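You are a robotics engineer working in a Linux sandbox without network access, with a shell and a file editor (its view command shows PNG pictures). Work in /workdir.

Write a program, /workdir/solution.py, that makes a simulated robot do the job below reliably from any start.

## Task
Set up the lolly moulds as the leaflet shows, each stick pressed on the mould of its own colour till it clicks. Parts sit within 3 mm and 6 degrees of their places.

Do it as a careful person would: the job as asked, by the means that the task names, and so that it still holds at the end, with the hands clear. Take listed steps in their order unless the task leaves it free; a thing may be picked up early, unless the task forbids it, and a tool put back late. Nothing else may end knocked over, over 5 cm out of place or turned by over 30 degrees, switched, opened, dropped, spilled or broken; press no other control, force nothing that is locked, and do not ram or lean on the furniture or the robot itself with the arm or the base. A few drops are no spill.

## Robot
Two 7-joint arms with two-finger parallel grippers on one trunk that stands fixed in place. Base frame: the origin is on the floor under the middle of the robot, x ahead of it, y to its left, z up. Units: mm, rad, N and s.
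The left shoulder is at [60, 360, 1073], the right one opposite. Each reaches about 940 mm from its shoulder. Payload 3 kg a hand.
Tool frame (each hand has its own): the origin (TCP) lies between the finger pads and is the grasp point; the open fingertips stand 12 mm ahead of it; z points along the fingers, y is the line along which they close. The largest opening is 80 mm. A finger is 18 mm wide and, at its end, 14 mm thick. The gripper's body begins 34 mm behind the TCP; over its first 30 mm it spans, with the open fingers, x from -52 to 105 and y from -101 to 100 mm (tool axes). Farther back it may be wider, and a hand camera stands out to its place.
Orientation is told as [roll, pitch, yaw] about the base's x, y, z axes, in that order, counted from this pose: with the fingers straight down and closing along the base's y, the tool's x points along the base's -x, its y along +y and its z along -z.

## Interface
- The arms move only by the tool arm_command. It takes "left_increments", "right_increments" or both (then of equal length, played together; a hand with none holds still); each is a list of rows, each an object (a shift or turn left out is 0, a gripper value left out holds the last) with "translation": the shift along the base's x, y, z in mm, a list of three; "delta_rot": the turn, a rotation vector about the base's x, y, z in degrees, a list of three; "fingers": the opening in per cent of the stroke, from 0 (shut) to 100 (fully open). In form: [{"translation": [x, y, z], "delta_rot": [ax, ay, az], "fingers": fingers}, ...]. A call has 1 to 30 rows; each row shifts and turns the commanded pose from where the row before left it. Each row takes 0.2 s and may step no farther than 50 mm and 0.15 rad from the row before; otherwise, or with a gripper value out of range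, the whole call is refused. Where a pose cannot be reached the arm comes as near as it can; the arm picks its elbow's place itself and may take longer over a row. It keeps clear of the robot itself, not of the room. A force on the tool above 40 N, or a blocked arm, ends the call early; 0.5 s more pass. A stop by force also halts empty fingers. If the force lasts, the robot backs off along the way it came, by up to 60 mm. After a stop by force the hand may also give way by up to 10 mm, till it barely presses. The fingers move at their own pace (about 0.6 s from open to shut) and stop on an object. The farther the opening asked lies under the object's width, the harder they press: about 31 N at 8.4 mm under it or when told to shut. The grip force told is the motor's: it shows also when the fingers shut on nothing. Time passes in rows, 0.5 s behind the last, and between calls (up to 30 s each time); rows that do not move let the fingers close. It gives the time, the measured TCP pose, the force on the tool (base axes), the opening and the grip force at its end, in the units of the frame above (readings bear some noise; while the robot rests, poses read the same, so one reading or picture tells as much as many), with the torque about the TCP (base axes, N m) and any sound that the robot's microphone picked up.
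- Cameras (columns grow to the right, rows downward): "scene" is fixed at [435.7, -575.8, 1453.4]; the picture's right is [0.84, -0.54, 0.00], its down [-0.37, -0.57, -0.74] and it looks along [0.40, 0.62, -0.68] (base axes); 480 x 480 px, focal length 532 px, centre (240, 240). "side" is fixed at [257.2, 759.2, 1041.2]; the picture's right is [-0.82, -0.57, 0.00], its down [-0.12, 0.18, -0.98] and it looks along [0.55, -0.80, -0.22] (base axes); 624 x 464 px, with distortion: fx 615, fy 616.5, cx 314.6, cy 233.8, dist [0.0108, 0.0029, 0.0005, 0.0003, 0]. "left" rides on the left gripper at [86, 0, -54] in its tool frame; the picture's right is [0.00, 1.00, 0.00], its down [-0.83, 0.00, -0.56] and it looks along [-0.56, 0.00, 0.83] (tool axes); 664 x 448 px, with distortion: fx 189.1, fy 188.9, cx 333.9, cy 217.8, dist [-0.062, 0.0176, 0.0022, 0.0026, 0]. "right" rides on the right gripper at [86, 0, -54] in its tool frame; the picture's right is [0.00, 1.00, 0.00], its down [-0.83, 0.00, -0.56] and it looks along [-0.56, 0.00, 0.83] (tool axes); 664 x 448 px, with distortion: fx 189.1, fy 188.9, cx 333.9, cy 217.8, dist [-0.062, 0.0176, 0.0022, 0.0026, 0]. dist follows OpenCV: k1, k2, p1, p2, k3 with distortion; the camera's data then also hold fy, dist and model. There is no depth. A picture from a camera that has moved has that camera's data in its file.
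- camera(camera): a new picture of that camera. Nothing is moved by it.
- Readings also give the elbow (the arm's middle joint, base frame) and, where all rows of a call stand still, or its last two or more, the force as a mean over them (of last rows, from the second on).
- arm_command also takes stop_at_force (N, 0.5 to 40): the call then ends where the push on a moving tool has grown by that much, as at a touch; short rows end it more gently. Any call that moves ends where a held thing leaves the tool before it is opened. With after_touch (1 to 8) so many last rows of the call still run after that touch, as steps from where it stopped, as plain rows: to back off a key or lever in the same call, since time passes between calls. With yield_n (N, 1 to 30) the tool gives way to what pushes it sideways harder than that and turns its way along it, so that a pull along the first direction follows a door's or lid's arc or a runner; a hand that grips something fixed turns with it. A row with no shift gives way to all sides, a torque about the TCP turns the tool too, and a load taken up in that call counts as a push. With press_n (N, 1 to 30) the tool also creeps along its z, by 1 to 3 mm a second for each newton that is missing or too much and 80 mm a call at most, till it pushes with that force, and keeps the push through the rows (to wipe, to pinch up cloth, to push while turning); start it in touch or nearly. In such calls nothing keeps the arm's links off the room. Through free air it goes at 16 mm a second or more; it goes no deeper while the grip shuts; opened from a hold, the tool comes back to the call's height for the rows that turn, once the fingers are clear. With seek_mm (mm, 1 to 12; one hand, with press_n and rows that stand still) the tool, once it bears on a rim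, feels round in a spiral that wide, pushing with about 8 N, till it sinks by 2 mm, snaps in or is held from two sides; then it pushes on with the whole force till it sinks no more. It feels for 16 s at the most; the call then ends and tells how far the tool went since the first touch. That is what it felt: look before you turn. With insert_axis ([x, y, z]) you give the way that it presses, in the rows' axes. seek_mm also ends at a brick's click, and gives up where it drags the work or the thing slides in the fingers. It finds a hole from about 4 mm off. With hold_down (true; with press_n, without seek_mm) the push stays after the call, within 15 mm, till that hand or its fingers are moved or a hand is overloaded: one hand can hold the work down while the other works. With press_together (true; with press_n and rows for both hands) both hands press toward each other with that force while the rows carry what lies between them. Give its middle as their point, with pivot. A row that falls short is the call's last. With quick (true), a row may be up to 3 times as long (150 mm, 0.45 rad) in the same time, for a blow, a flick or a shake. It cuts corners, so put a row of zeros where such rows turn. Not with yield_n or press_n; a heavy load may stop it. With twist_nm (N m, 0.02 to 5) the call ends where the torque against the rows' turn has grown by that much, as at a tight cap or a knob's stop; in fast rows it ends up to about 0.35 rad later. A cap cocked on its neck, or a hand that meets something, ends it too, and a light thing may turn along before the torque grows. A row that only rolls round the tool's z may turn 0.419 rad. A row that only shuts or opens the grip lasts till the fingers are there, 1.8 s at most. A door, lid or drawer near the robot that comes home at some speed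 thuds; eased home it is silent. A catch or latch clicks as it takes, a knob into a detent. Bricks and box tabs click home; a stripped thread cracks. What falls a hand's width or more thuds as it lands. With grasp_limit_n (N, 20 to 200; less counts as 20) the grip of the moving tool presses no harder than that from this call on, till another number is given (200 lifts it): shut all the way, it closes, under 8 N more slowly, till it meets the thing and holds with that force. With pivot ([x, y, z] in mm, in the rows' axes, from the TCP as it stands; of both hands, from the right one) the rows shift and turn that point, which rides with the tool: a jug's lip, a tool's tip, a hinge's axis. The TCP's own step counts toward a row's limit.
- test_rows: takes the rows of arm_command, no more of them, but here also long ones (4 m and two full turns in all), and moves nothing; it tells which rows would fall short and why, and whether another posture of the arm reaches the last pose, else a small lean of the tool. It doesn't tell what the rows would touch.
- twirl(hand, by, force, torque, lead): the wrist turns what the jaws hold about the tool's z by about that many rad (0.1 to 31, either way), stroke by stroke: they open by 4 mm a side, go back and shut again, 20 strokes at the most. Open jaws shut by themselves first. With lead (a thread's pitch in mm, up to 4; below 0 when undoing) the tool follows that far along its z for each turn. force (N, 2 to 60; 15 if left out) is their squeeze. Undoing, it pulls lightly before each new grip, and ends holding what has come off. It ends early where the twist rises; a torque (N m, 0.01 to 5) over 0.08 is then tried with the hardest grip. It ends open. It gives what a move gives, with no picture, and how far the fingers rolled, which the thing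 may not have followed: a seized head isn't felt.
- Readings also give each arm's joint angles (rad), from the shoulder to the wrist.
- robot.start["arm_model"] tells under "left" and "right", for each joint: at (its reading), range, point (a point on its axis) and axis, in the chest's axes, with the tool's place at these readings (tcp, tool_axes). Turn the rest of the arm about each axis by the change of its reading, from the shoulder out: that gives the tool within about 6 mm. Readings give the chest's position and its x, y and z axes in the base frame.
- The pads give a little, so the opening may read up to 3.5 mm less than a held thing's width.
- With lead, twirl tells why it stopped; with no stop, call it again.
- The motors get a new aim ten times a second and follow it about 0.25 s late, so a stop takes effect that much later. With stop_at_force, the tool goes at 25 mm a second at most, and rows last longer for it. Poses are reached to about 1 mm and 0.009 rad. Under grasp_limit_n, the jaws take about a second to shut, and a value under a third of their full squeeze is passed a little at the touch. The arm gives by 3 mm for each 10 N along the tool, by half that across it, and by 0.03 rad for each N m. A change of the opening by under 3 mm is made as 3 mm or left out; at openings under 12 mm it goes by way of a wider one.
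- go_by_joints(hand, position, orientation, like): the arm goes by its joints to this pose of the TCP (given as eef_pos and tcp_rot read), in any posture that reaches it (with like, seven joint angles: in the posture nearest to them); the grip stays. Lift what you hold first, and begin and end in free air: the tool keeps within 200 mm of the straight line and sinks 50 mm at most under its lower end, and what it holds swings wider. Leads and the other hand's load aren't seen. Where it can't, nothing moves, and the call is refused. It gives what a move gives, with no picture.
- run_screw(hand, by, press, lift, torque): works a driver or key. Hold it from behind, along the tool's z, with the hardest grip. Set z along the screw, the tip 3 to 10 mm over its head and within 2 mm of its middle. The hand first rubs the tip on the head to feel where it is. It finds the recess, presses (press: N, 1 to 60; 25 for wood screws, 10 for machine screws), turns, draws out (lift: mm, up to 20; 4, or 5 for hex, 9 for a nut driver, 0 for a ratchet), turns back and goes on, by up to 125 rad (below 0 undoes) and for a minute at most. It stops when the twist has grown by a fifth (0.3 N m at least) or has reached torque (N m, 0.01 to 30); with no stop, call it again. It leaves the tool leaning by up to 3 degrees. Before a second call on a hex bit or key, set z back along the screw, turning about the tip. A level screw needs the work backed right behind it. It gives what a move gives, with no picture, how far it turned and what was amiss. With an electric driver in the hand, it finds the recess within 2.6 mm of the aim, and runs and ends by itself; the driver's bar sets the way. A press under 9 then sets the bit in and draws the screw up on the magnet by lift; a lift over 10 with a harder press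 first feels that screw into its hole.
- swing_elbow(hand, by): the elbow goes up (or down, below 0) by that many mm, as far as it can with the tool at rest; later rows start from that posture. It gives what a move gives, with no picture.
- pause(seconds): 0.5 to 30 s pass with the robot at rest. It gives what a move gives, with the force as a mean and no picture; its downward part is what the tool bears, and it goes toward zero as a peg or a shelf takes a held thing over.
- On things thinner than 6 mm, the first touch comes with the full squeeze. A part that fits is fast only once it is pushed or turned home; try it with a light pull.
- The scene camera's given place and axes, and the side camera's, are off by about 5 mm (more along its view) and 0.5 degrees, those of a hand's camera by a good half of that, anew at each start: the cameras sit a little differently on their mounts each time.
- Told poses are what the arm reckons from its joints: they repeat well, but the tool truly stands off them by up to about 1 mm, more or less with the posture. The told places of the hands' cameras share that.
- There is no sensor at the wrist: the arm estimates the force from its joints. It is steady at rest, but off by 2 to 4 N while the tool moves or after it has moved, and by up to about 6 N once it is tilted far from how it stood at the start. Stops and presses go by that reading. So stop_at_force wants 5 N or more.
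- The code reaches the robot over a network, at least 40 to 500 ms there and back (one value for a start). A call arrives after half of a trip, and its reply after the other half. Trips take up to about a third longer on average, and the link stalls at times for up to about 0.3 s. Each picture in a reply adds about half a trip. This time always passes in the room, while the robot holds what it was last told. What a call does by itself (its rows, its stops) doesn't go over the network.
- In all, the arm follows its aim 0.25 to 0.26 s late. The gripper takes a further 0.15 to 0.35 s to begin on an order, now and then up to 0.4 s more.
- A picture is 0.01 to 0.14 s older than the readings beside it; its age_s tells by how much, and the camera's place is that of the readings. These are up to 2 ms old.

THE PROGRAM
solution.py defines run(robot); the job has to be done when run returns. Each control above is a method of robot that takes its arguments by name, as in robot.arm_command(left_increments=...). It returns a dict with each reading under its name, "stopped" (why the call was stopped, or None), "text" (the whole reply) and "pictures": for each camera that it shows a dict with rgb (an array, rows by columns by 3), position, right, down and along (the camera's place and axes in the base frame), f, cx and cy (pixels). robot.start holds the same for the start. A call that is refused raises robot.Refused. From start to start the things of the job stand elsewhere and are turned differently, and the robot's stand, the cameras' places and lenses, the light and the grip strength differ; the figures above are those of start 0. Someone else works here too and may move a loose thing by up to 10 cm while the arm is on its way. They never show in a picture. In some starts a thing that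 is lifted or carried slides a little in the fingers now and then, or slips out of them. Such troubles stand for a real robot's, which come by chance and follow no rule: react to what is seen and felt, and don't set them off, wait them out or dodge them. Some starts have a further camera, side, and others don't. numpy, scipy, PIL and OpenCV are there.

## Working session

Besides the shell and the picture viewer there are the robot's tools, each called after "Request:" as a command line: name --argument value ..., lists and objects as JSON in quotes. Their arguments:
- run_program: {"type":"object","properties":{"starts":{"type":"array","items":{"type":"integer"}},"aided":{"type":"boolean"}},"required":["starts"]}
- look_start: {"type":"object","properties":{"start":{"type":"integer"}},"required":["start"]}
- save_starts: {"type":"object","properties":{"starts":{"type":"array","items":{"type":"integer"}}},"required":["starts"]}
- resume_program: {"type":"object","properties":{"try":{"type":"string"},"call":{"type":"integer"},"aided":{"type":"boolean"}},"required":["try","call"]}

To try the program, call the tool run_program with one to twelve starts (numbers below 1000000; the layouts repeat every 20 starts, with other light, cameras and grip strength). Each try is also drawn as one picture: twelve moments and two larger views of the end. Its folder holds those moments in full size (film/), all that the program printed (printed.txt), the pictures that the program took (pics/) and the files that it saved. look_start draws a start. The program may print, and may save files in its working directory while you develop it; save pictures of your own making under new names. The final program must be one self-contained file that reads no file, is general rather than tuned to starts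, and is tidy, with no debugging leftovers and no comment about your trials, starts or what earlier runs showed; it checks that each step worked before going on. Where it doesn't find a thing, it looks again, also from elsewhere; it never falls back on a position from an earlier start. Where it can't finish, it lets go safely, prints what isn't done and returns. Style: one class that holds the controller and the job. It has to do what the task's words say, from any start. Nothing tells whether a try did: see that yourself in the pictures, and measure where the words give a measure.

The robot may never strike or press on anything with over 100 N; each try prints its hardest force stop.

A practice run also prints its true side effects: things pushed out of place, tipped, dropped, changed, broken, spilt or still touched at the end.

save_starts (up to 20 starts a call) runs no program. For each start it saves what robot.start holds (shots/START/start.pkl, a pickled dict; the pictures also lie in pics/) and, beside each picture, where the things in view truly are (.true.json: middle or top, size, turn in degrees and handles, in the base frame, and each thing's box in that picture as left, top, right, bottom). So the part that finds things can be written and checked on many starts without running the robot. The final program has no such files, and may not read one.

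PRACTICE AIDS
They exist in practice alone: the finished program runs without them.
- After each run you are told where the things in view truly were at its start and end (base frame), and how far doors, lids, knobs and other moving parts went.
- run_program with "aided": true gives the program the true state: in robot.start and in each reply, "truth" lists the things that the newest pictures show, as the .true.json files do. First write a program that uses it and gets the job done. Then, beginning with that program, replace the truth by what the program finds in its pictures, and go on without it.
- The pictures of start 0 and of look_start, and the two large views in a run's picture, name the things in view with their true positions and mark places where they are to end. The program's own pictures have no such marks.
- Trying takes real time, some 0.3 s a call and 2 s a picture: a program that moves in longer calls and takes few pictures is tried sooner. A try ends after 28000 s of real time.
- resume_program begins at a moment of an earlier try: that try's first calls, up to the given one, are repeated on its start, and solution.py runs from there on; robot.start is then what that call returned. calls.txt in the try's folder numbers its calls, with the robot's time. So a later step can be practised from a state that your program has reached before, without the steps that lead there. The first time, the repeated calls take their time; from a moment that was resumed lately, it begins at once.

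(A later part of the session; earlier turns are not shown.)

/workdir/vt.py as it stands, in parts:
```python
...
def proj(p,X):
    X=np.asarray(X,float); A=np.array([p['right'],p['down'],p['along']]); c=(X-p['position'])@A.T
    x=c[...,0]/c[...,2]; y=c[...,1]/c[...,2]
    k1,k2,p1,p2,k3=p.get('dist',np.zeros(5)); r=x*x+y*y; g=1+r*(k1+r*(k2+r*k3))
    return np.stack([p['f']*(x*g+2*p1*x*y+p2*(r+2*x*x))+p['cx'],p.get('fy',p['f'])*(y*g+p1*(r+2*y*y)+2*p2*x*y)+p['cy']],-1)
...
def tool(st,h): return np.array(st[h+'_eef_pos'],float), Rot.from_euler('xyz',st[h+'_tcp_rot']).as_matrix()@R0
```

View /workdir/v/a.png

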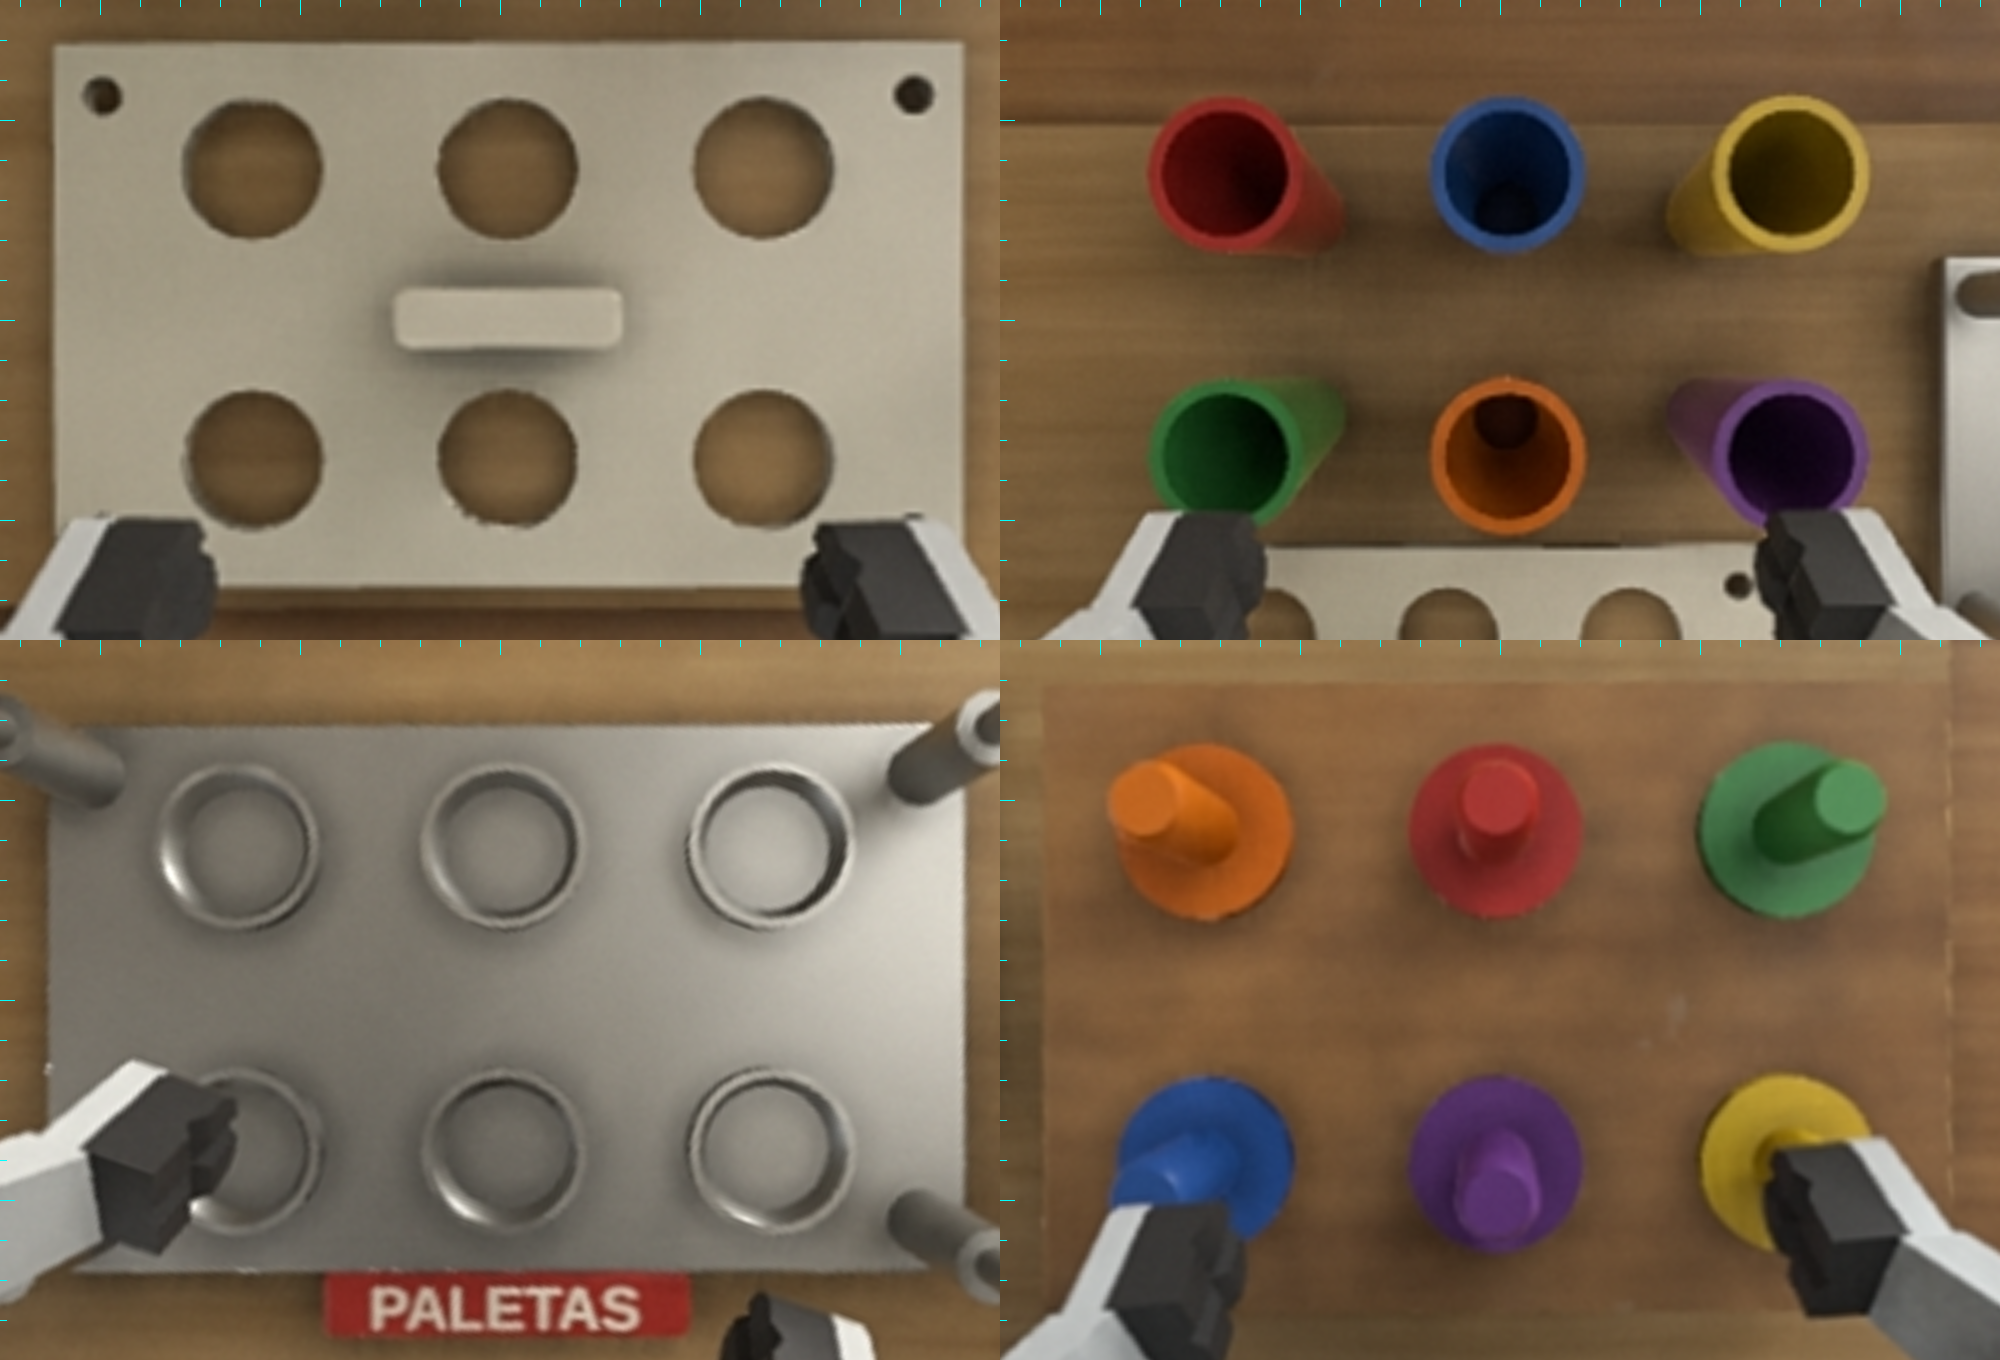

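View /workdir/v/b.png

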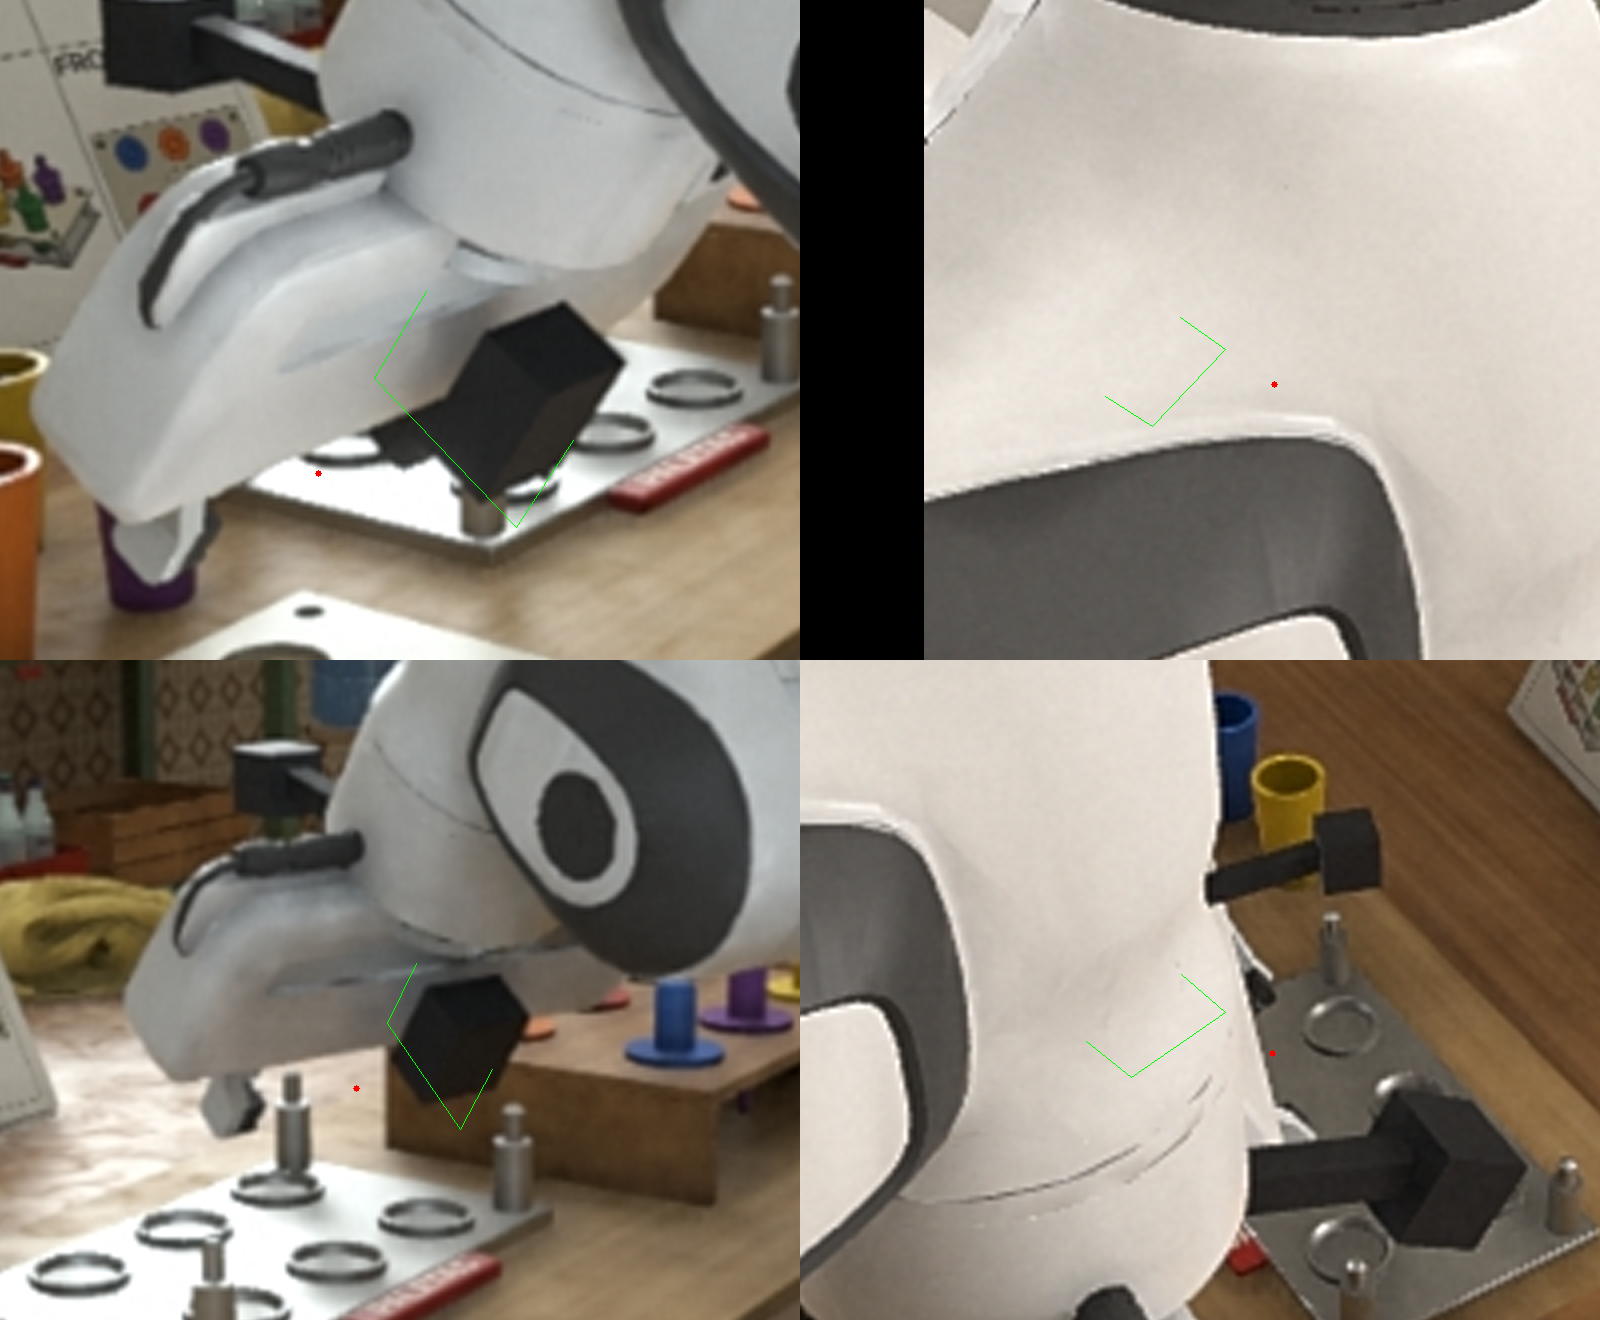

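```bash
cd /workdir; cat > base.py <<'E'
import numpy as np, pickle
from scipy.spatial.transform import Rotation as Rot
R0=np.diag([-1.,1.,-1.])
SH={'left':np.array([60,360,1073.]),'right':np.array([60,-360,1073.])}
def ori(head,tilt,spin=180.):
    return Rot.from_euler('ZYZ',[head,-tilt,spin],degrees=True).as_matrix()@R0
def head(h,p): return np.degrees(np.arctan2(p[1]-SH[h][1],p[0]-SH[h][0]))
class Base:
    def __init__(s,robot):
        s.r=robot; s.last=robot.start; s.n=0; s.log=[]; s.aim={h:s.pose(h) for h in SH}; s.truth={}
        for t in robot.start.get('truth',[]): s.truth[t['name']]=t
    def pose(s,h):
        return np.array(s.last[h+'_eef_pos'],float), Rot.from_euler('xyz',s.last[h+'_tcp_rot']).as_matrix()@R0
    def rows(s,p0,Ra,p1,Rb,step=40.,turn=0.13):
        rv=Rot.from_matrix(Rb@Ra.T).as_rotvec(); d=np.array(p1,float)-p0
        n=int(max(1,np.ceil(np.linalg.norm(d)/step),np.ceil(np.linalg.norm(rv)/turn)))
        return [dict(translation=(d/n).tolist(),delta_rot=np.degrees(rv/n).tolist()) for _ in range(n)]
    def cmd(s,h,rows,**k):
        for i in range(0,len(rows),30):
            s.last=s.r.arm_command(**{h+'_increments':rows[i:i+30]},**k)
            extra=[l for l in s.last['text'].split('\n') if not l.startswith(('left_','right_','chest','clock','left joints','right joints','truth'))]
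            if extra: print('   TEXT',extra, [k for k in s.last if not k.startswith(('left_','right_','chest'))])
            if s.last['stopped']: print('   STOP',s.last['stopped']); break
        return s.last
    def go(s,h,p,R=None,step=40.,fingers=None,**k):
        p0,Ra=s.aim[h]; p=np.array(p,float)
        if R is None: R=Ra
        rows=s.rows(p0,Ra,p,R,step)
        if fingers is not None: rows[0]['fingers']=fingers/0.8
        s.cmd(h,rows,**k)
        p1,Rb=s.pose(h)
        s.aim[h]=(p1,Rb) if s.last['stopped'] else (p,R)
        print(h[0],'go',np.round(p,1),'err',np.round(p1-p,1),np.round(np.degrees(Rot.from_matrix(Rb@R.T).as_rotvec()),2),'F',s.last[h+'_contact_force'],'q4',s.last[h+'_joint angles'][3],'t',s.last['clock'],'w',s.last[h+'_width'],s.last[h+'_finger_force'])
    def grip(s,h,w,**k):
        s.cmd(h,[dict(fingers=w/0.8)],**k)
        print(h[0],'grip',w,'->',s.last[h+'_width'],s.last[h+'_finger_force'],'F',s.last[h+'_contact_force'],'t',s.last['clock'])
    def snap(s,c,tag='',show=None):
        r=s.r.camera(camera=c)
        s.log.append(dict(tag=tag,cam=c,pic=r['pictures'][c],state={k:v for k,v in s.last.items() if k!='pictures'},reply={k:v for k,v in r.items() if k!='pictures'}))
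        for t in r.get('truth',[]):
            s.truth[t['name']]=t
            if t['name']==show: print('   pic',len(s.log)-1,tag,t['name'],t['centre'],t.get('yaw'),t.get('tilt'),t.get('foot_top_z'))
        return r
    def save(s):
        pickle.dump(s.log,open('log.pkl','wb'))
E
cat base.py > solution.py; cat >> solution.py <<'E'
def run(robot):
    b=Base(robot); up=lambda z:np.array([0,0,z])
    try:
        for h,sg in (('left',1),('right',-1)):
            p=b.aim[h][0]
            b.go(h,[p[0],sg*300,1050]); b.go(h,[520,sg*300,1050],ori(0,0,-sg*90)); b.go(h,[520,sg*300,1050],ori(0,0,-sg*178))
        # other hand seen from the side
        b.go('left',[600,130,1000],ori(0,0)); b.go('right',[600,-110,1000],ori(60,60)); b.snap('right','other')
        b.go('right',[520,-300,1050],ori(0,20))
        for h,views in (('left',[([700,280,1000],-5,34),([720,150,950],-35,34),([740,280,900],25,20),([745,33,880],0,25),([700,100,900],-10,50),([520,300,1050],0,20)]),
                        ('right',[([700,-250,1000],5,34),([720,-100,950],35,34),([720,-250,900],-25,20),([715,0,880],20,30),([880,-100,930],5,62),([520,-300,1050],0,20)])):
            for p,hd,t in views:
                b.go(h,p,ori(hd,t))
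                if p[0]>600: b.snap(h,'survey')
        h='left'; n='holed lolly plate'; c=np.array(b.truth[n]['centre']); g=np.array([c[0],c[1],750.5]); R=ori(0,22)
        b.go(h,g+[-30,0,80],R,fingers=66); b.snap(h,'pre',n); b.go(h,g+up(40)); b.go(h,g,step=15); b.snap(h,'at',n); b.grip(h,0); b.snap(h,'grip',n)
        b.go(h,g+up(30),step=15); b.snap(h,'held',n); b.go(h,g+up(85)); 
        t=np.array([785,33,750.5]); b.go(h,[685,33,835.5]); b.snap(h,'held',n)
        b.go(h,t+up(58),step=25); b.snap(h,'over',n)
        for i in range(3):
            p,Rm=b.pose(h); a,Ra=b.aim[h]; b.go(h,a+(t+up(58)-p),R@Rm.T@Ra); print('    resid',np.round(b.pose(h)[0]-t-up(58),2),np.round(np.degrees(Rot.from_matrix(b.pose(h)[1]@R.T).as_rotvec()),2))
        b.go(h,b.aim[h][0]-up(35),step=3,stop_at_force=7); b.snap(h,'down',n)
        b.grip(h,66); b.go(h,b.aim[h][0]+up(70)); b.snap(h,'placed',n)
        slots={'purple':(821,-30),'orange':(821,33),'blue':(821,96),'green':(749,-30),'yellow':(749,33),'red':(749,96)}
        for col,xy in slots.items():
            n=col+' lolly mould'; c=np.array(b.truth[n]['centre']); g=np.array([c[0],c[1],787.]); t=np.array([*xy,793.]); tl=24 if col=='purple' else 20
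            print('==',n)
            b.go(h,g+[-20,0,70],ori(head(h,g),tl),fingers=52); b.snap(h,'pre',n); b.go(h,g+up(30)); b.go(h,g,step=15); b.snap(h,'at',n); b.grip(h,0)
            b.go(h,g+up(90),step=25); b.snap(h,'held',n)
            b.go(h,t+up(84),ori(head(h,t),tl)); b.go(h,t+up(45),step=20); b.snap(h,'over',n)
            b.go(h,t-up(6),step=4,stop_at_force=7); b.snap(h,'down',n); b.grip(h,47); b.go(h,b.aim[h][0]+up(70)); b.snap(h,'placed',n)
        prev='left'
        for col,xy in slots.items():
            h='left' if col=='blue' else 'right'
            if h!=prev: b.go(prev,[520,SH[prev][1]*0.85,1050],ori(0,20))
            prev=h
            n=col+' lolly stick'; c=np.array(b.truth[n]['centre']); g=np.array([c[0],c[1],799.]); t=np.array([*xy,821.]); tl=22
            print('==',n)
            b.go(h,g+[-20,0,100],ori(head(h,g),tl),fingers=36); b.go(h,g+[-20,0,60]); b.snap(h,'pre',n); b.go(h,g+up(30)); b.go(h,g,step=15); b.snap(h,'at',n); b.grip(h,0)
            b.go(h,g+up(110),step=25); b.snap(h,'held',n)
            if col=='purple': b.snap('scene','heldstick'); b.snap('side','heldstick')
            b.go(h,t+up(88),ori(head(h,t),tl)); b.go(h,t+up(50),step=20); b.snap(h,'over',n)
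            if col=='purple': b.snap('side','heldstick')
            b.go(h,t-up(4),step=4,stop_at_force=6); b.snap(h,'down',n)
            b.go(h,t-up(12),step=1.5,stop_at_force=28); b.snap(h,'pressed',n)
            b.grip(h,36); b.go(h,b.aim[h][0]+up(70)); b.snap(h,'placed',n)
        b.go(h,[520,SH[h][1]*0.85,1050],ori(0,20)); b.snap('side','end')
    finally:
        b.save()
E
```

```text
(no output)
```

Request:
run_program --starts '[0]' --aided true

```text
start 0: the program ran to its end; ended at 336 s after 272 calls; force stops 0; side effects: none; picture: runs/005_start0/film.png
truly, at the start (base frame, mm): holed lolly plate middle [685.0, 313.0, 744.0], turned -90.0 degrees; red lolly mould middle [867.0, 363.0, 763.0], turned -90.0 degrees; yellow lolly mould middle [867.0, 223.0, 763.0], turned -90.0 degrees; green lolly mould middle [797.0, 363.0, 763.0], turned -90.0 degrees; blue lolly mould middle [867.0, 293.0, 763.0], turned -90.0 degrees; orange lolly mould middle [797.0, 293.0, 763.0], turned -90.0 degrees; purple lolly mould middle [797.0, 223.0, 763.0], turned -90.0 degrees; red lolly stick middle [796.0, -247.0, 775.0], turned -90.0 degrees; yellow lolly stick middle [714.0, -319.0, 775.0], turned -90.0 degrees; green lolly stick middle [796.0, -319.0, 775.0], turned -90.0 degrees; blue lolly stick middle [714.0, -175.0, 775.0], turned -90.0 degrees; orange lolly stick middle [796.0, -175.0, 775.0], turned -90.0 degrees; purple lolly stick middle [714.0, -247.0, 775.0], turned -90.0 degrees
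truly, at the end (base frame, mm): holed lolly plate middle [786.0, 33.0, 780.0], turned -90.0 degrees; red lolly mould middle [750.0, 97.0, 771.0], turned -111.0 degrees; yellow lolly mould middle [751.0, 33.0, 771.0], turned -105.0 degrees; green lolly mould middle [751.0, -30.0, 771.0], turned -120.0 degrees; blue lolly mould middle [822.0, 96.0, 771.0], turned -103.0 degrees; orange lolly mould middle [822.0, 34.0, 771.0], turned -107.0 degrees; purple lolly mould middle [822.0, -29.0, 771.0], turned -106.0 degrees; red lolly stick middle [750.0, 97.0, 799.0], turned -72.0 degrees; yellow lolly stick middle [751.0, 33.0, 799.0], turned -65.0 degrees; green lolly stick middle [751.0, -30.0, 799.0], turned -68.0 degrees; blue lolly stick middle [822.0, 96.0, 799.0], turned -67.0 degrees; orange lolly stick middle [822.0, 34.0, 799.0], turned -78.0 degrees; purple lolly stick middle [822.0, -29.0, 799.0], turned -79.0 degrees
lly stick
r go [ 776. -247.  899.] err [ 0.8  0.4 -0.5] [ 0.31 -0.24  0.29] F [-2.3, -0.3, -1.5] q4 1.803 t 311.2 w 36.0 0.2
r go [ 776. -247.  859.] err [ 0.4 -1.  -0.3] [ 0.31 -0.24  0.29] F [-0.7, -0.4, -0.1] q4 1.794 t 312.8 w 36.0 0.0
   pic 93 pre red lolly stick [796.0, -247.0, 775.0] -90.0 0 [738.0, 813.0]
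r go [ 796. -247.  829.] err [ 0.3 -0.8  0.4] [ 0.31 -0.24  0.29] F [-1.4, 0.3, -1.0] q4 1.682 t 313.7 w 36.0 0.0
r go [ 796. -247.  799.] err [ 0.4 -0.8 -0.6] [ 0.31 -0.24  0.29] F [-1.4, -0.5, -0.9] q4 1.658 t 314.7 w 36.0 0.1
   pic 94 at red lolly stick [797.0, -247.0, 775.0] -90.0 0 [738.0, 813.0]
r grip 0 -> 17.7 31.0 F [-1.1, -0.5, 0.8] t 316.1
r go [ 796. -247.  909.] err [ 0.6 -1.1 -0.7] [ 0.29 -0.13 -0.22] F [-1.6, -0.6, -0.4] q4 1.712 t 317.7 w 17.7 30.9
   pic 95 held red lolly stick [797.0, -248.0, 886.0] -91.0 0 [848.0, 923.0]
r go [749.  96. 909.] err [ 0.2 -1.2  0. ] [ 0.24  0.02 -0.15] F [-0.7, -0.7, 1.6] q4 1.239 t 320.3 w 17.7 31.5
r go [749.  96. 871.] err [ 0.9 -1.1 -0.9] [ 0.38 -0.09 -0.07] F [-1.6, 1.1, 0.3] q4 1.23 t 321.2 w 17.7 31.1
   pic 96 over red lolly stick [750.0, 95.0, 848.0] -66.0 0 [810.0, 885.0]
   TEXT ["stopped in row 10 (right hand): the force on the tool changed by as much as was asked; the commanded pose now lies on the row's line, as far along as the tool got"] ['stopped', 'text', 'clock', "right joints allow a turn about the tool's z of", 'stopped in row 10 (right hand)', 'truth', 'pictures']
   STOP stopped in row 10 (right hand): the force on the tool changed by as much as was asked; the commanded pose now lies on the row's line, as far along as the tool got
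r go [749.  96. 817.] err [ 1.4 -1.3 23.4] [ 0.35 -0.05 -0.07] F [-0.5, 0.6, -0.1] q4 1.206 t 324.0 w 17.4 31.1
   pic 97 down red lolly stick [751.0, 95.0, 818.0] -72.0 0 [780.0, 856.0]
   TEXT ['heard: snap'] ['stopped', 'text', 'clock', "right joints allow a turn about the tool's z of", 'heard', 'truth', 'pictures']
r go [749.  96. 809.] err [ 0.4  0.9 13. ] [ 0.09 -0.42 -0.07] F [-2.5, -2.3, 17.5] q4 1.192 t 329.0 w 17.4 31.0
   pic 98 pressed red lolly stick [750.0, 97.0, 799.0] -72.0 0 [762.0, 837.0]
r grip 36 -> 36.3 0.2 F [-0.6, 0.3, 2.7] t 330.7
r go [749.  96. 879.] err [-1.9  1.2  0.6] [-0.1   0.35 -0.07] F [-1.1, 0.5, -1.2] q4 1.234 t 331.9 w 36.3 0.0
   pic 99 placed red lolly stick [750.0, 97.0, 799.0] -72.0 0 [762.0, 837.0]
r go [ 520. -306. 1050.] err [-0.6  2.3  2.1] [0.11 0.29 0.24] F [-0.6, 0.2, 0.3] q4 2.627 t 336.0 w 36.3 0.1
```

```bash
cd /workdir; cut -c1-150 runs/005_start0/printed.txt | sed -n '21,82p'; grep -n -E "heard|pressed|down" runs/005_start0/printed.txt | cut -c1-120
```

```text
r go [ 520. -300. 1050.] err [ 0.4 -0.6 -1.7] [ 0.27 -0.23 -0.11] F [-1.8, 0.0, -0.1] q4 2.602 t 53.6 w 80.1 0.1
l go [655.  313.  830.5] err [-0.6  0.1 -0.9] [-0.11  0.17 -0.01] F [1.1, -3.0, -1.5] q4 2.267 t 55.6 w 66.0 0.0
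   pic 11 pre holed lolly plate [685.0, 313.0, 744.0] -90.0 0 [730.0, 758.0]
l go [685.  313.  790.5] err [-0.3  0.1 -1.4] [-0.16  0.23 -0.1 ] F [1.0, -2.1, -2.3] q4 2.129 t 56.8 w 66.0 0.1
l go [685.  313.  750.5] err [-0.2 -0.2  0. ] [-0.16  0.11 -0.1 ] F [0.3, -2.7, -1.9] q4 2.089 t 58.0 w 66.0 0.0
   pic 12 at holed lolly plate [685.0, 313.0, 744.0] -90.0 0 [730.0, 758.0]
l grip 0 -> 50.1 31.3 F [1.0, -1.0, -2.4] t 60.0
   pic 13 grip holed lolly plate [685.0, 313.0, 744.0] -90.0 0 [730.0, 758.0]
l go [685.  313.  780.5] err [-0.7  0.1 -0.2] [-0.16  0.11 -0.04] F [1.4, -1.7, -4.2] q4 2.128 t 61.3 w 50.1 30.6
   pic 14 held holed lolly plate [685.0, 314.0, 774.0] -90.0 0 [760.0, 788.0]
l go [685.  313.  835.5] err [-0.6 -0.4 -0.9] [-0.16  0.11 -0.04] F [1.2, -2.1, -3.6] q4 2.175 t 62.5 w 50.1 31.2
l go [685.   33.  835.5] err [-0.8 -0.3 -0.6] [-0.   -0.12 -0.09] F [1.3, -1.9, -3.2] q4 1.834 t 64.7 w 50.1 30.8
   pic 15 held holed lolly plate [685.0, 33.0, 829.0] -90.0 0 [815.0, 844.0]
l go [785.   33.  808.5] err [-0.7 -0.2 -0.6] [-0.   -0.12 -0.09] F [0.6, -2.2, -3.0] q4 1.353 t 66.5 w 50.1 31.1
   pic 16 over holed lolly plate [785.0, 33.0, 802.0] -90.0 0 [787.0, 817.0]
l go [785.7  33.2 809.1] err [-0.8  0.4 -0.9] [-0.   -0.23 -0.18] F [1.0, -2.5, -2.9] q4 1.354 t 67.4 w 50.1 30.8
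    resid [-0.1  0.6 -0.3] [-0.   -0.12 -0.09]
l go [785.8  32.6 809.4] err [-0.2  0.4 -0.6] [-0.   -0.23 -0.27] F [1.2, -2.2, -3.4] q4 1.347 t 68.2 w 50.1 30.4
    resid [0.6 0.  0.3] [-0.   -0.   -0.09]
l go [785.2  32.6 809.1] err [-0.8  0.2 -0.8] [-0.   -0.29 -0.37] F [0.8, -2.2, -3.2] q4 1.354 t 69.0 w 50.1 31.0
    resid [-0.6 -0.2 -0.2] [-0.   -0.06 -0.09]
   TEXT ["stopped in row 11 (left hand): the force on the tool changed by as much as was asked; the commanded pose now lies on the row's line, as far 
   STOP stopped in row 11 (left hand): the force on the tool changed by as much as was asked; the commanded pose now lies on the row's line, as far al
l go [785.2  32.6 774.1] err [-0.4  0.2 11.2] [-0.1  -0.35  0.12] F [0.6, -2.4, -1.8] q4 1.325 t 71.8 w 50.1 30.9
   pic 17 down holed lolly plate [786.0, 33.0, 780.0] -90.0 0 [766.0, 794.0]
l grip 66 -> 66.0 0.1 F [0.6, -2.6, -1.7] t 73.1
l go [784.8  32.8 855.3] err [-0.4 -0.6  0.9] [ 0.21  0.29 -0.09] F [1.5, -2.9, -1.7] q4 1.386 t 74.4 w 66.0 0.1
   pic 18 placed holed lolly plate [786.0, 33.0, 780.0] -89.0 0 [766.0, 794.0]
== purple lolly mould
l go [777. 223. 857.] err [-0.3 -0.8  0.1] [ 0.02  0.11 -0.39] F [0.4, -1.9, -1.1] q4 1.785 t 76.1 w 51.9 0.1
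   pic 19 pre purple lolly mould [797.0, 223.0, 763.0] -90.0 0 [730.0, 796.0]
l go [797. 223. 817.] err [ 0.2 -0.2 -0.2] [ 0.24  0.12 -0.18] F [0.5, -2.9, -1.7] q4 1.662 t 77.2 w 51.9 0.1
l go [797. 223. 787.] err [ 0.1  0.1 -0.2] [ 0.24  0.12 -0.07] F [0.7, -1.7, -1.6] q4 1.634 t 78.2 w 51.9 0.0
   pic 20 at purple lolly mould [797.0, 223.0, 763.0] -90.0 0 [730.0, 796.0]
l grip 0 -> 37.2 30.8 F [0.7, -1.9, -2.0] t 79.9
l go [797. 223. 877.] err [-1.  -0.4 -0.7] [ 0.21  0.25 -0.21] F [0.0, -2.1, -2.8] q4 1.703 t 81.3 w 37.2 30.8
   pic 21 held purple lolly mould [797.0, 223.0, 854.0] -90.0 0 [820.0, 887.0]
l go [821. -30. 877.] err [-0.2  0.7  0.3] [0.14 0.05 0.16] F [0.0, -2.3, -2.7] q4 1.026 t 84.2 w 37.2 30.9
l go [821. -30. 838.] err [-0.4 -0.1 -0.2] [0.14 0.05 0.16] F [0.1, -1.9, -1.9] q4 0.984 t 85.9 w 37.2 30.5
   pic 22 over purple lolly mould [822.0, -30.0, 815.0] -106.0 0 [782.0, 848.0]
   TEXT ["stopped in row 13 (left hand): the force on the tool changed by as much as was asked; the commanded pose now lies on the row's line, as far 
   STOP stopped in row 13 (left hand): the force on the tool changed by as much as was asked; the commanded pose now lies on the row's line, as far al
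l go [821. -30. 787.] err [ 0.2 -0.2  7. ] [0.14 0.05 0.16] F [-0.4, -3.3, -0.6] q4 0.902 t 89.5 w 36.9 30.8
   pic 23 down purple lolly mould [822.0, -30.0, 771.0] -106.0 0 [738.0, 804.0]
l grip 47 -> 47.1 0.0 F [-0.4, -3.6, -1.3] t 90.9
l go [821.2 -30.2 864. ] err [-0.8  0.5 -1.2] [0.15 0.05 0.05] F [0.9, -2.4, -2.2] q4 1.018 t 91.9 w 47.1 0.0
   pic 24 placed purple lolly mould [822.0, -30.0, 771.0] -106.0 0 [738.0, 804.0]
== orange lolly mould
l go [777. 293. 857.] err [ 0.2 -1.1 -0.6] [-0.09  0.19 -0.44] F [-0.4, -1.9, -2.3] q4 1.784 t 95.2 w 51.9 0.1
   pic 25 pre orange lolly mould [797.0, 293.0, 763.0] -90.0 0 [730.0, 796.0]
l go [797. 293. 817.] err [-0.3  0.1  0.4] [-0.09  0.19 -0.44] F [0.8, -1.7, -2.0] q4 1.67 t 97.3 w 51.9 0.1
l go [797. 293. 787.] err [-0.4  0.   0.1] [-0.1   0.07 -0.44] F [1.2, -1.4, -0.8] q4 1.644 t 98.3 w 51.9 0.1
   pic 26 at orange lolly mould [797.0, 293.0, 763.0] -90.0 0 [730.0, 796.0]
l grip 0 -> 37.8 31.3 F [1.3, -1.3, -0.9] t 100.2
l go [797. 293. 877.] err [-0.6  0.   0.7] [-0.09  0.18 -0.32] F [-0.2, -2.8, -2.2] q4 1.702 t 101.7 w 37.8 31.0
   pic 27 held orange lolly mould [797.0, 293.0, 854.0] -90.0 1 [820.0, 887.0]
l go [821.  33. 877.] err [-1.2  0.8 -0.2] [-0.05  0.15 -0.2 ] F [-0.2, -2.4, -2.4] q4 1.18 t 104.1 w 37.8 31.1
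l go [821.  33. 838.] err [-0.5  0.8  0.7] [-0.05  0.02 -0.18] F [0.9, -1.4, -2.4] q4 1.154 t 105.1 w 37.8 30.8
   pic 28 over orange lolly mould [821.0, 34.0, 815.0] -108.0 1 [782.0, 848.0]
   TEXT ["stopped in row 13 (left hand): the force on the tool changed by as much as was asked; the commanded pose now lies on the row's line, as far 
   STOP stopped in row 13 (left hand): the force on the tool changed by as much as was asked; the commanded pose now lies on the row's line, as far al
l go [821.  33. 787.] err [-0.5  0.6  7.7] [-0.05  0.15 -0.2 ] F [0.4, -2.8, -1.5] q4 1.1 t 108.6 w 37.8 30.6
45:   pic 17 down holed lolly plate [786.0, 33.0, 780.0] -90.0 0 [766.0, 794.0]
64:   pic 23 down purple lolly mould [822.0, -30.0, 771.0] -106.0 0 [738.0, 804.0]
83:   pic 29 down orange lolly mould [821.0, 34.0, 771.0] -108.0 1 [738.0, 804.0]
102:   pic 35 down blue lolly mould [821.0, 97.0, 771.0] -104.0 1 [738.0, 804.0]
121:   pic 41 down green lolly mould [749.0, -30.0, 771.0] -120.0 0 [738.0, 804.0]
140:   pic 47 down yellow lolly mould [749.0, 32.0, 771.0] -105.0 0 [738.0, 804.0]
159:   pic 53 down red lolly mould [749.0, 96.0, 771.0] -111.0 1 [738.0, 804.0]
180:   pic 62 down purple lolly stick [822.0, -31.0, 817.0] -79.0 0 [779.0, 854.0]
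181:   TEXT ['heard: snap'] ['stopped', 'text', 'clock', "right joints allow a turn about the tool's z of", 'heard', 'tr
183:   pic 63 pressed purple lolly stick [822.0, -30.0, 799.0] -79.0 0 [762.0, 837.0]
200:   TEXT ['heard: snap', "stopped in row 14 (right hand): the force on the tool changed by as much as was asked; the 
203:   pic 69 down orange lolly stick [822.0, 35.0, 801.0] -78.0 1 [763.0, 839.0]
205:   pic 70 pressed orange lolly stick [823.0, 35.0, 799.0] -78.0 1 [761.0, 837.0]
226:   pic 76 down blue lolly stick [820.0, 96.0, 818.0] -67.0 1 [780.0, 856.0]
227:   TEXT ['heard: snap'] ['stopped', 'text', 'clock', "left joints allow a turn about the tool's z of", 'heard', 'tru
229:   pic 77 pressed blue lolly stick [823.0, 95.0, 799.0] -67.0 1 [761.0, 837.0]
250:   pic 83 down green lolly stick [749.0, -30.0, 816.0] -68.0 0 [778.0, 854.0]
251:   TEXT ['heard: snap'] ['stopped', 'text', 'clock', "right joints allow a turn about the tool's z of", 'heard', 'tr
253:   pic 84 pressed green lolly stick [752.0, -29.0, 799.0] -68.0 1 [761.0, 837.0]
273:   pic 90 down yellow lolly stick [750.0, 33.0, 817.0] -64.0 0 [779.0, 854.0]
274:   TEXT ['heard: snap'] ['stopped', 'text', 'clock', "right joints allow a turn about the tool's z of", 'heard', 'tr
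276:   pic 91 pressed yellow lolly stick [751.0, 33.0, 799.0] -65.0 0 [761.0, 837.0]
296:   pic 97 down red lolly stick [751.0, 95.0, 818.0] -72.0 0 [780.0, 856.0]
297:   TEXT ['heard: snap'] ['stopped', 'text', 'clock', "right joints allow a turn about the tool's z of", 'heard', 'tr
299:   pic 98 pressed red lolly stick [750.0, 97.0, 799.0] -72.0 0 [762.0, 837.0]
```

View /workdir/runs/005_start0/film.png

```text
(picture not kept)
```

```bash
cd /workdir; python3 -c "
from vt import *
L=pickle.load(open('runs/005_start0/log.pkl','rb'))
print([(i,e['tag']) for i,e in enumerate(L) if i>54 and i<66])
def mont(idx,name):
    ims=[np.pad(L[i]['pic']['rgb'],((0,0),(0,0),(0,0)))[:400,60:604] for i in idx]
    save(name,np.vstack([np.hstack(ims[k:k+3]) for k in range(0,len(ims),3)]))
mont([14,16,17,18,20,22,23,57,58,61,63,99],'v/a.png')
a=cv2.resize(L[0]['pic']['rgb'][:400,:400],None,fx=2,fy=2,interpolation=cv2.INTER_CUBIC)
ims=[]
for i in (60,59):
    e=L[i]; p,R=tool(e['state'],'right'); uv=proj(e['pic'],p).astype(int); im=np.pad(e['pic']['rgb'],((60,60),(60,60),(0,0)))
    ims.append(cv2.resize(im[uv[1]+20:uv[1]+120,uv[0]+10:uv[0]+110],(400,400),interpolation=cv2.INTER_CUBIC))
save('v/b.png',np.hstack([a,np.vstack(ims)]))
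"; sed -n '170,205p' runs/005_start0/printed.txt | cut -c1-140
```

```text
[(55, 'pre'), (56, 'at'), (57, 'held'), (58, 'heldstick'), (59, 'heldstick'), (60, 'over'), (61, 'heldstick'), (62, 'down'), (63, 'pressed'), (64, 'placed'), (65, 'pre')]
   pic 56 at purple lolly stick [714.0, -247.0, 775.0] -90.0 0 [738.0, 813.0]
r grip 0 -> 17.7 30.8 F [-1.1, -0.1, 2.6] t 189.8
r go [ 714. -247.  909.] err [ 0.5 -0.5 -1.6] [ 0.19  0.15 -0.11] F [-2.1, -0.6, -1.0] q4 2.059 t 191.4 w 17.7 31.1
   pic 57 held purple lolly stick [714.0, -247.0, 885.0] -92.0 0 [847.0, 922.0]
r go [821. -30. 909.] err [ 0.8 -0.5 -1.8] [ 0.2   0.21 -0.33] F [-0.6, 0.4, -0.9] q4 1.204 t 194.6 w 17.7 31.7
r go [821. -30. 871.] err [ 1.4 -1.3 -1.4] [ 0.2   0.21 -0.21] F [-1.5, 0.8, 0.8] q4 1.19 t 195.6 w 17.7 30.7
   pic 60 over purple lolly stick [822.0, -31.0, 846.0] -79.0 0 [809.0, 884.0]
   TEXT ["stopped in row 10 (right hand): the force on the tool changed by as much as was asked; the commanded pose now lies on the row's li
   STOP stopped in row 10 (right hand): the force on the tool changed by as much as was asked; the commanded pose now lies on the row's line
r go [821. -30. 817.] err [ 1.4 -1.1 22.4] [ 0.2   0.21 -0.33] F [-1.1, 0.3, -0.9] q4 1.169 t 198.7 w 17.7 30.8
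   pic 62 down purple lolly stick [822.0, -31.0, 817.0] -79.0 0 [779.0, 854.0]
   TEXT ['heard: snap'] ['stopped', 'text', 'clock', "right joints allow a turn about the tool's z of", 'heard', 'truth', 'pictures']
r go [821. -30. 809.] err [ 1.1  0.5 12.7] [-0.09 -0.6  -0.01] F [-0.2, -1.5, 15.4] q4 1.157 t 203.6 w 17.4 31.1
   pic 63 pressed purple lolly stick [822.0, -30.0, 799.0] -79.0 0 [762.0, 837.0]
r grip 36 -> 35.4 0.0 F [-0.7, 0.0, 3.1] t 205.4
r go [821. -30. 879.] err [-1.2  2.4  0.5] [ 0.14 -0.06  0.04] F [-1.5, 1.1, -0.7] q4 1.21 t 207.2 w 35.4 0.1
   pic 64 placed purple lolly stick [822.0, -29.0, 799.0] -79.0 0 [762.0, 837.0]
== orange lolly stick
r go [ 776. -175.  899.] err [-0.7  1.4  1.1] [ 0.13 -0.09  0.23] F [-1.5, 1.1, -0.7] q4 1.737 t 208.9 w 35.4 0.1
r go [ 776. -175.  859.] err [-1.   1.5  0.2] [ 0.03 -0.11  0.31] F [-0.6, 1.5, 0.4] q4 1.73 t 209.8 w 35.4 0.0
   pic 65 pre orange lolly stick [796.0, -175.0, 775.0] -90.0 0 [738.0, 813.0]
r go [ 796. -175.  829.] err [-1.2  1.3  0.7] [ 0.   -0.    0.19] F [-1.4, 0.6, 0.0] q4 1.616 t 210.9 w 35.4 0.0
r go [ 796. -175.  799.] err [-1.2  2.1  0.8] [ 0.04 -0.17  0.19] F [-1.2, -1.9, 2.2] q4 1.592 t 211.9 w 35.4 0.0
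   pic 66 at orange lolly stick [796.0, -175.0, 775.0] -90.0 0 [738.0, 813.0]
r grip 0 -> 17.4 30.8 F [-0.9, -2.3, 0.6] t 213.2
r go [ 796. -175.  909.] err [-1.1  2.1  1. ] [ 0.03 -0.11  0.19] F [-0.7, 0.4, 0.5] q4 1.646 t 214.8 w 17.4 30.5
   pic 67 held orange lolly stick [796.0, -173.0, 885.0] -91.0 0 [848.0, 923.0]
r go [821.  33. 909.] err [-0.8  1.4  1.5] [ 0.08 -0.15  0.11] F [-1.7, -0.3, 0.3] q4 0.969 t 216.8 w 17.4 31.1
r go [821.  33. 871.] err [-0.1  2.   1.4] [ 0.08 -0.15  0.11] F [-0.2, 1.6, 0.1] q4 0.948 t 217.8 w 17.4 31.1
   pic 68 over orange lolly stick [822.0, 36.0, 847.0] -78.0 0 [810.0, 885.0]
   TEXT ['heard: snap', "stopped in row 14 (right hand): the force on the tool changed by as much as was asked; the commanded pose now lies 
   STOP stopped in row 14 (right hand): the force on the tool changed by as much as was asked; the commanded pose now lies on the row's line
r go [821.  33. 817.] err [-0.4  1.7  8.3] [ 0.05 -0.1   0.11] F [-0.9, -1.1, -0.9] q4 0.894 t 221.5 w 17.4 30.9
   pic 69 down orange lolly stick [822.0, 35.0, 801.0] -78.0 1 [763.0, 839.0]
r go [821.  33. 809.] err [ 0.5  1.1 14.3] [ 0.35 -0.33  0.07] F [-4.2, -0.8, 18.9] q4 0.894 t 224.4 w 17.4 31.0
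   pic 70 pressed orange lolly stick [823.0, 35.0, 799.0] -78.0 1 [761.0, 837.0]Traceback (most recent call last):
  File "<string>", line 8, in <module>
    mont([14,16,17,18,20,22,23,57,58,61,63,99],'v/a.png')
    ~~~~^^^^^^^^^^^^^^^^^^^^^^^^^^^^^^^^^^^^^^^^^^^^^^^^^
  File "<string>", line 7, in mont
    save(name,np.vstack([np.hstack(ims[k:k+3]) for k in range(0,len(ims),3)]))
              ~~~~~~~~~^^^^^^^^^^^^^^^^^^^^^^^^^^^^^^^^^^^^^^^^^^^^^^^^^^^^^^
    return _nx.concatenate(arrs, 0, dtype=dtype, casting=casting)
           ~~~~~~~~~~~~~~~^^^^^^^^^^^^^^^^^^^^^^^^^^^^^^^^^^^^^^^
ValueError: all the input array dimensions except for the concatenation axis must match exactly, but along dimension 1, the array at index 0 has size 1632 and the array at index 2 has size 1508
```

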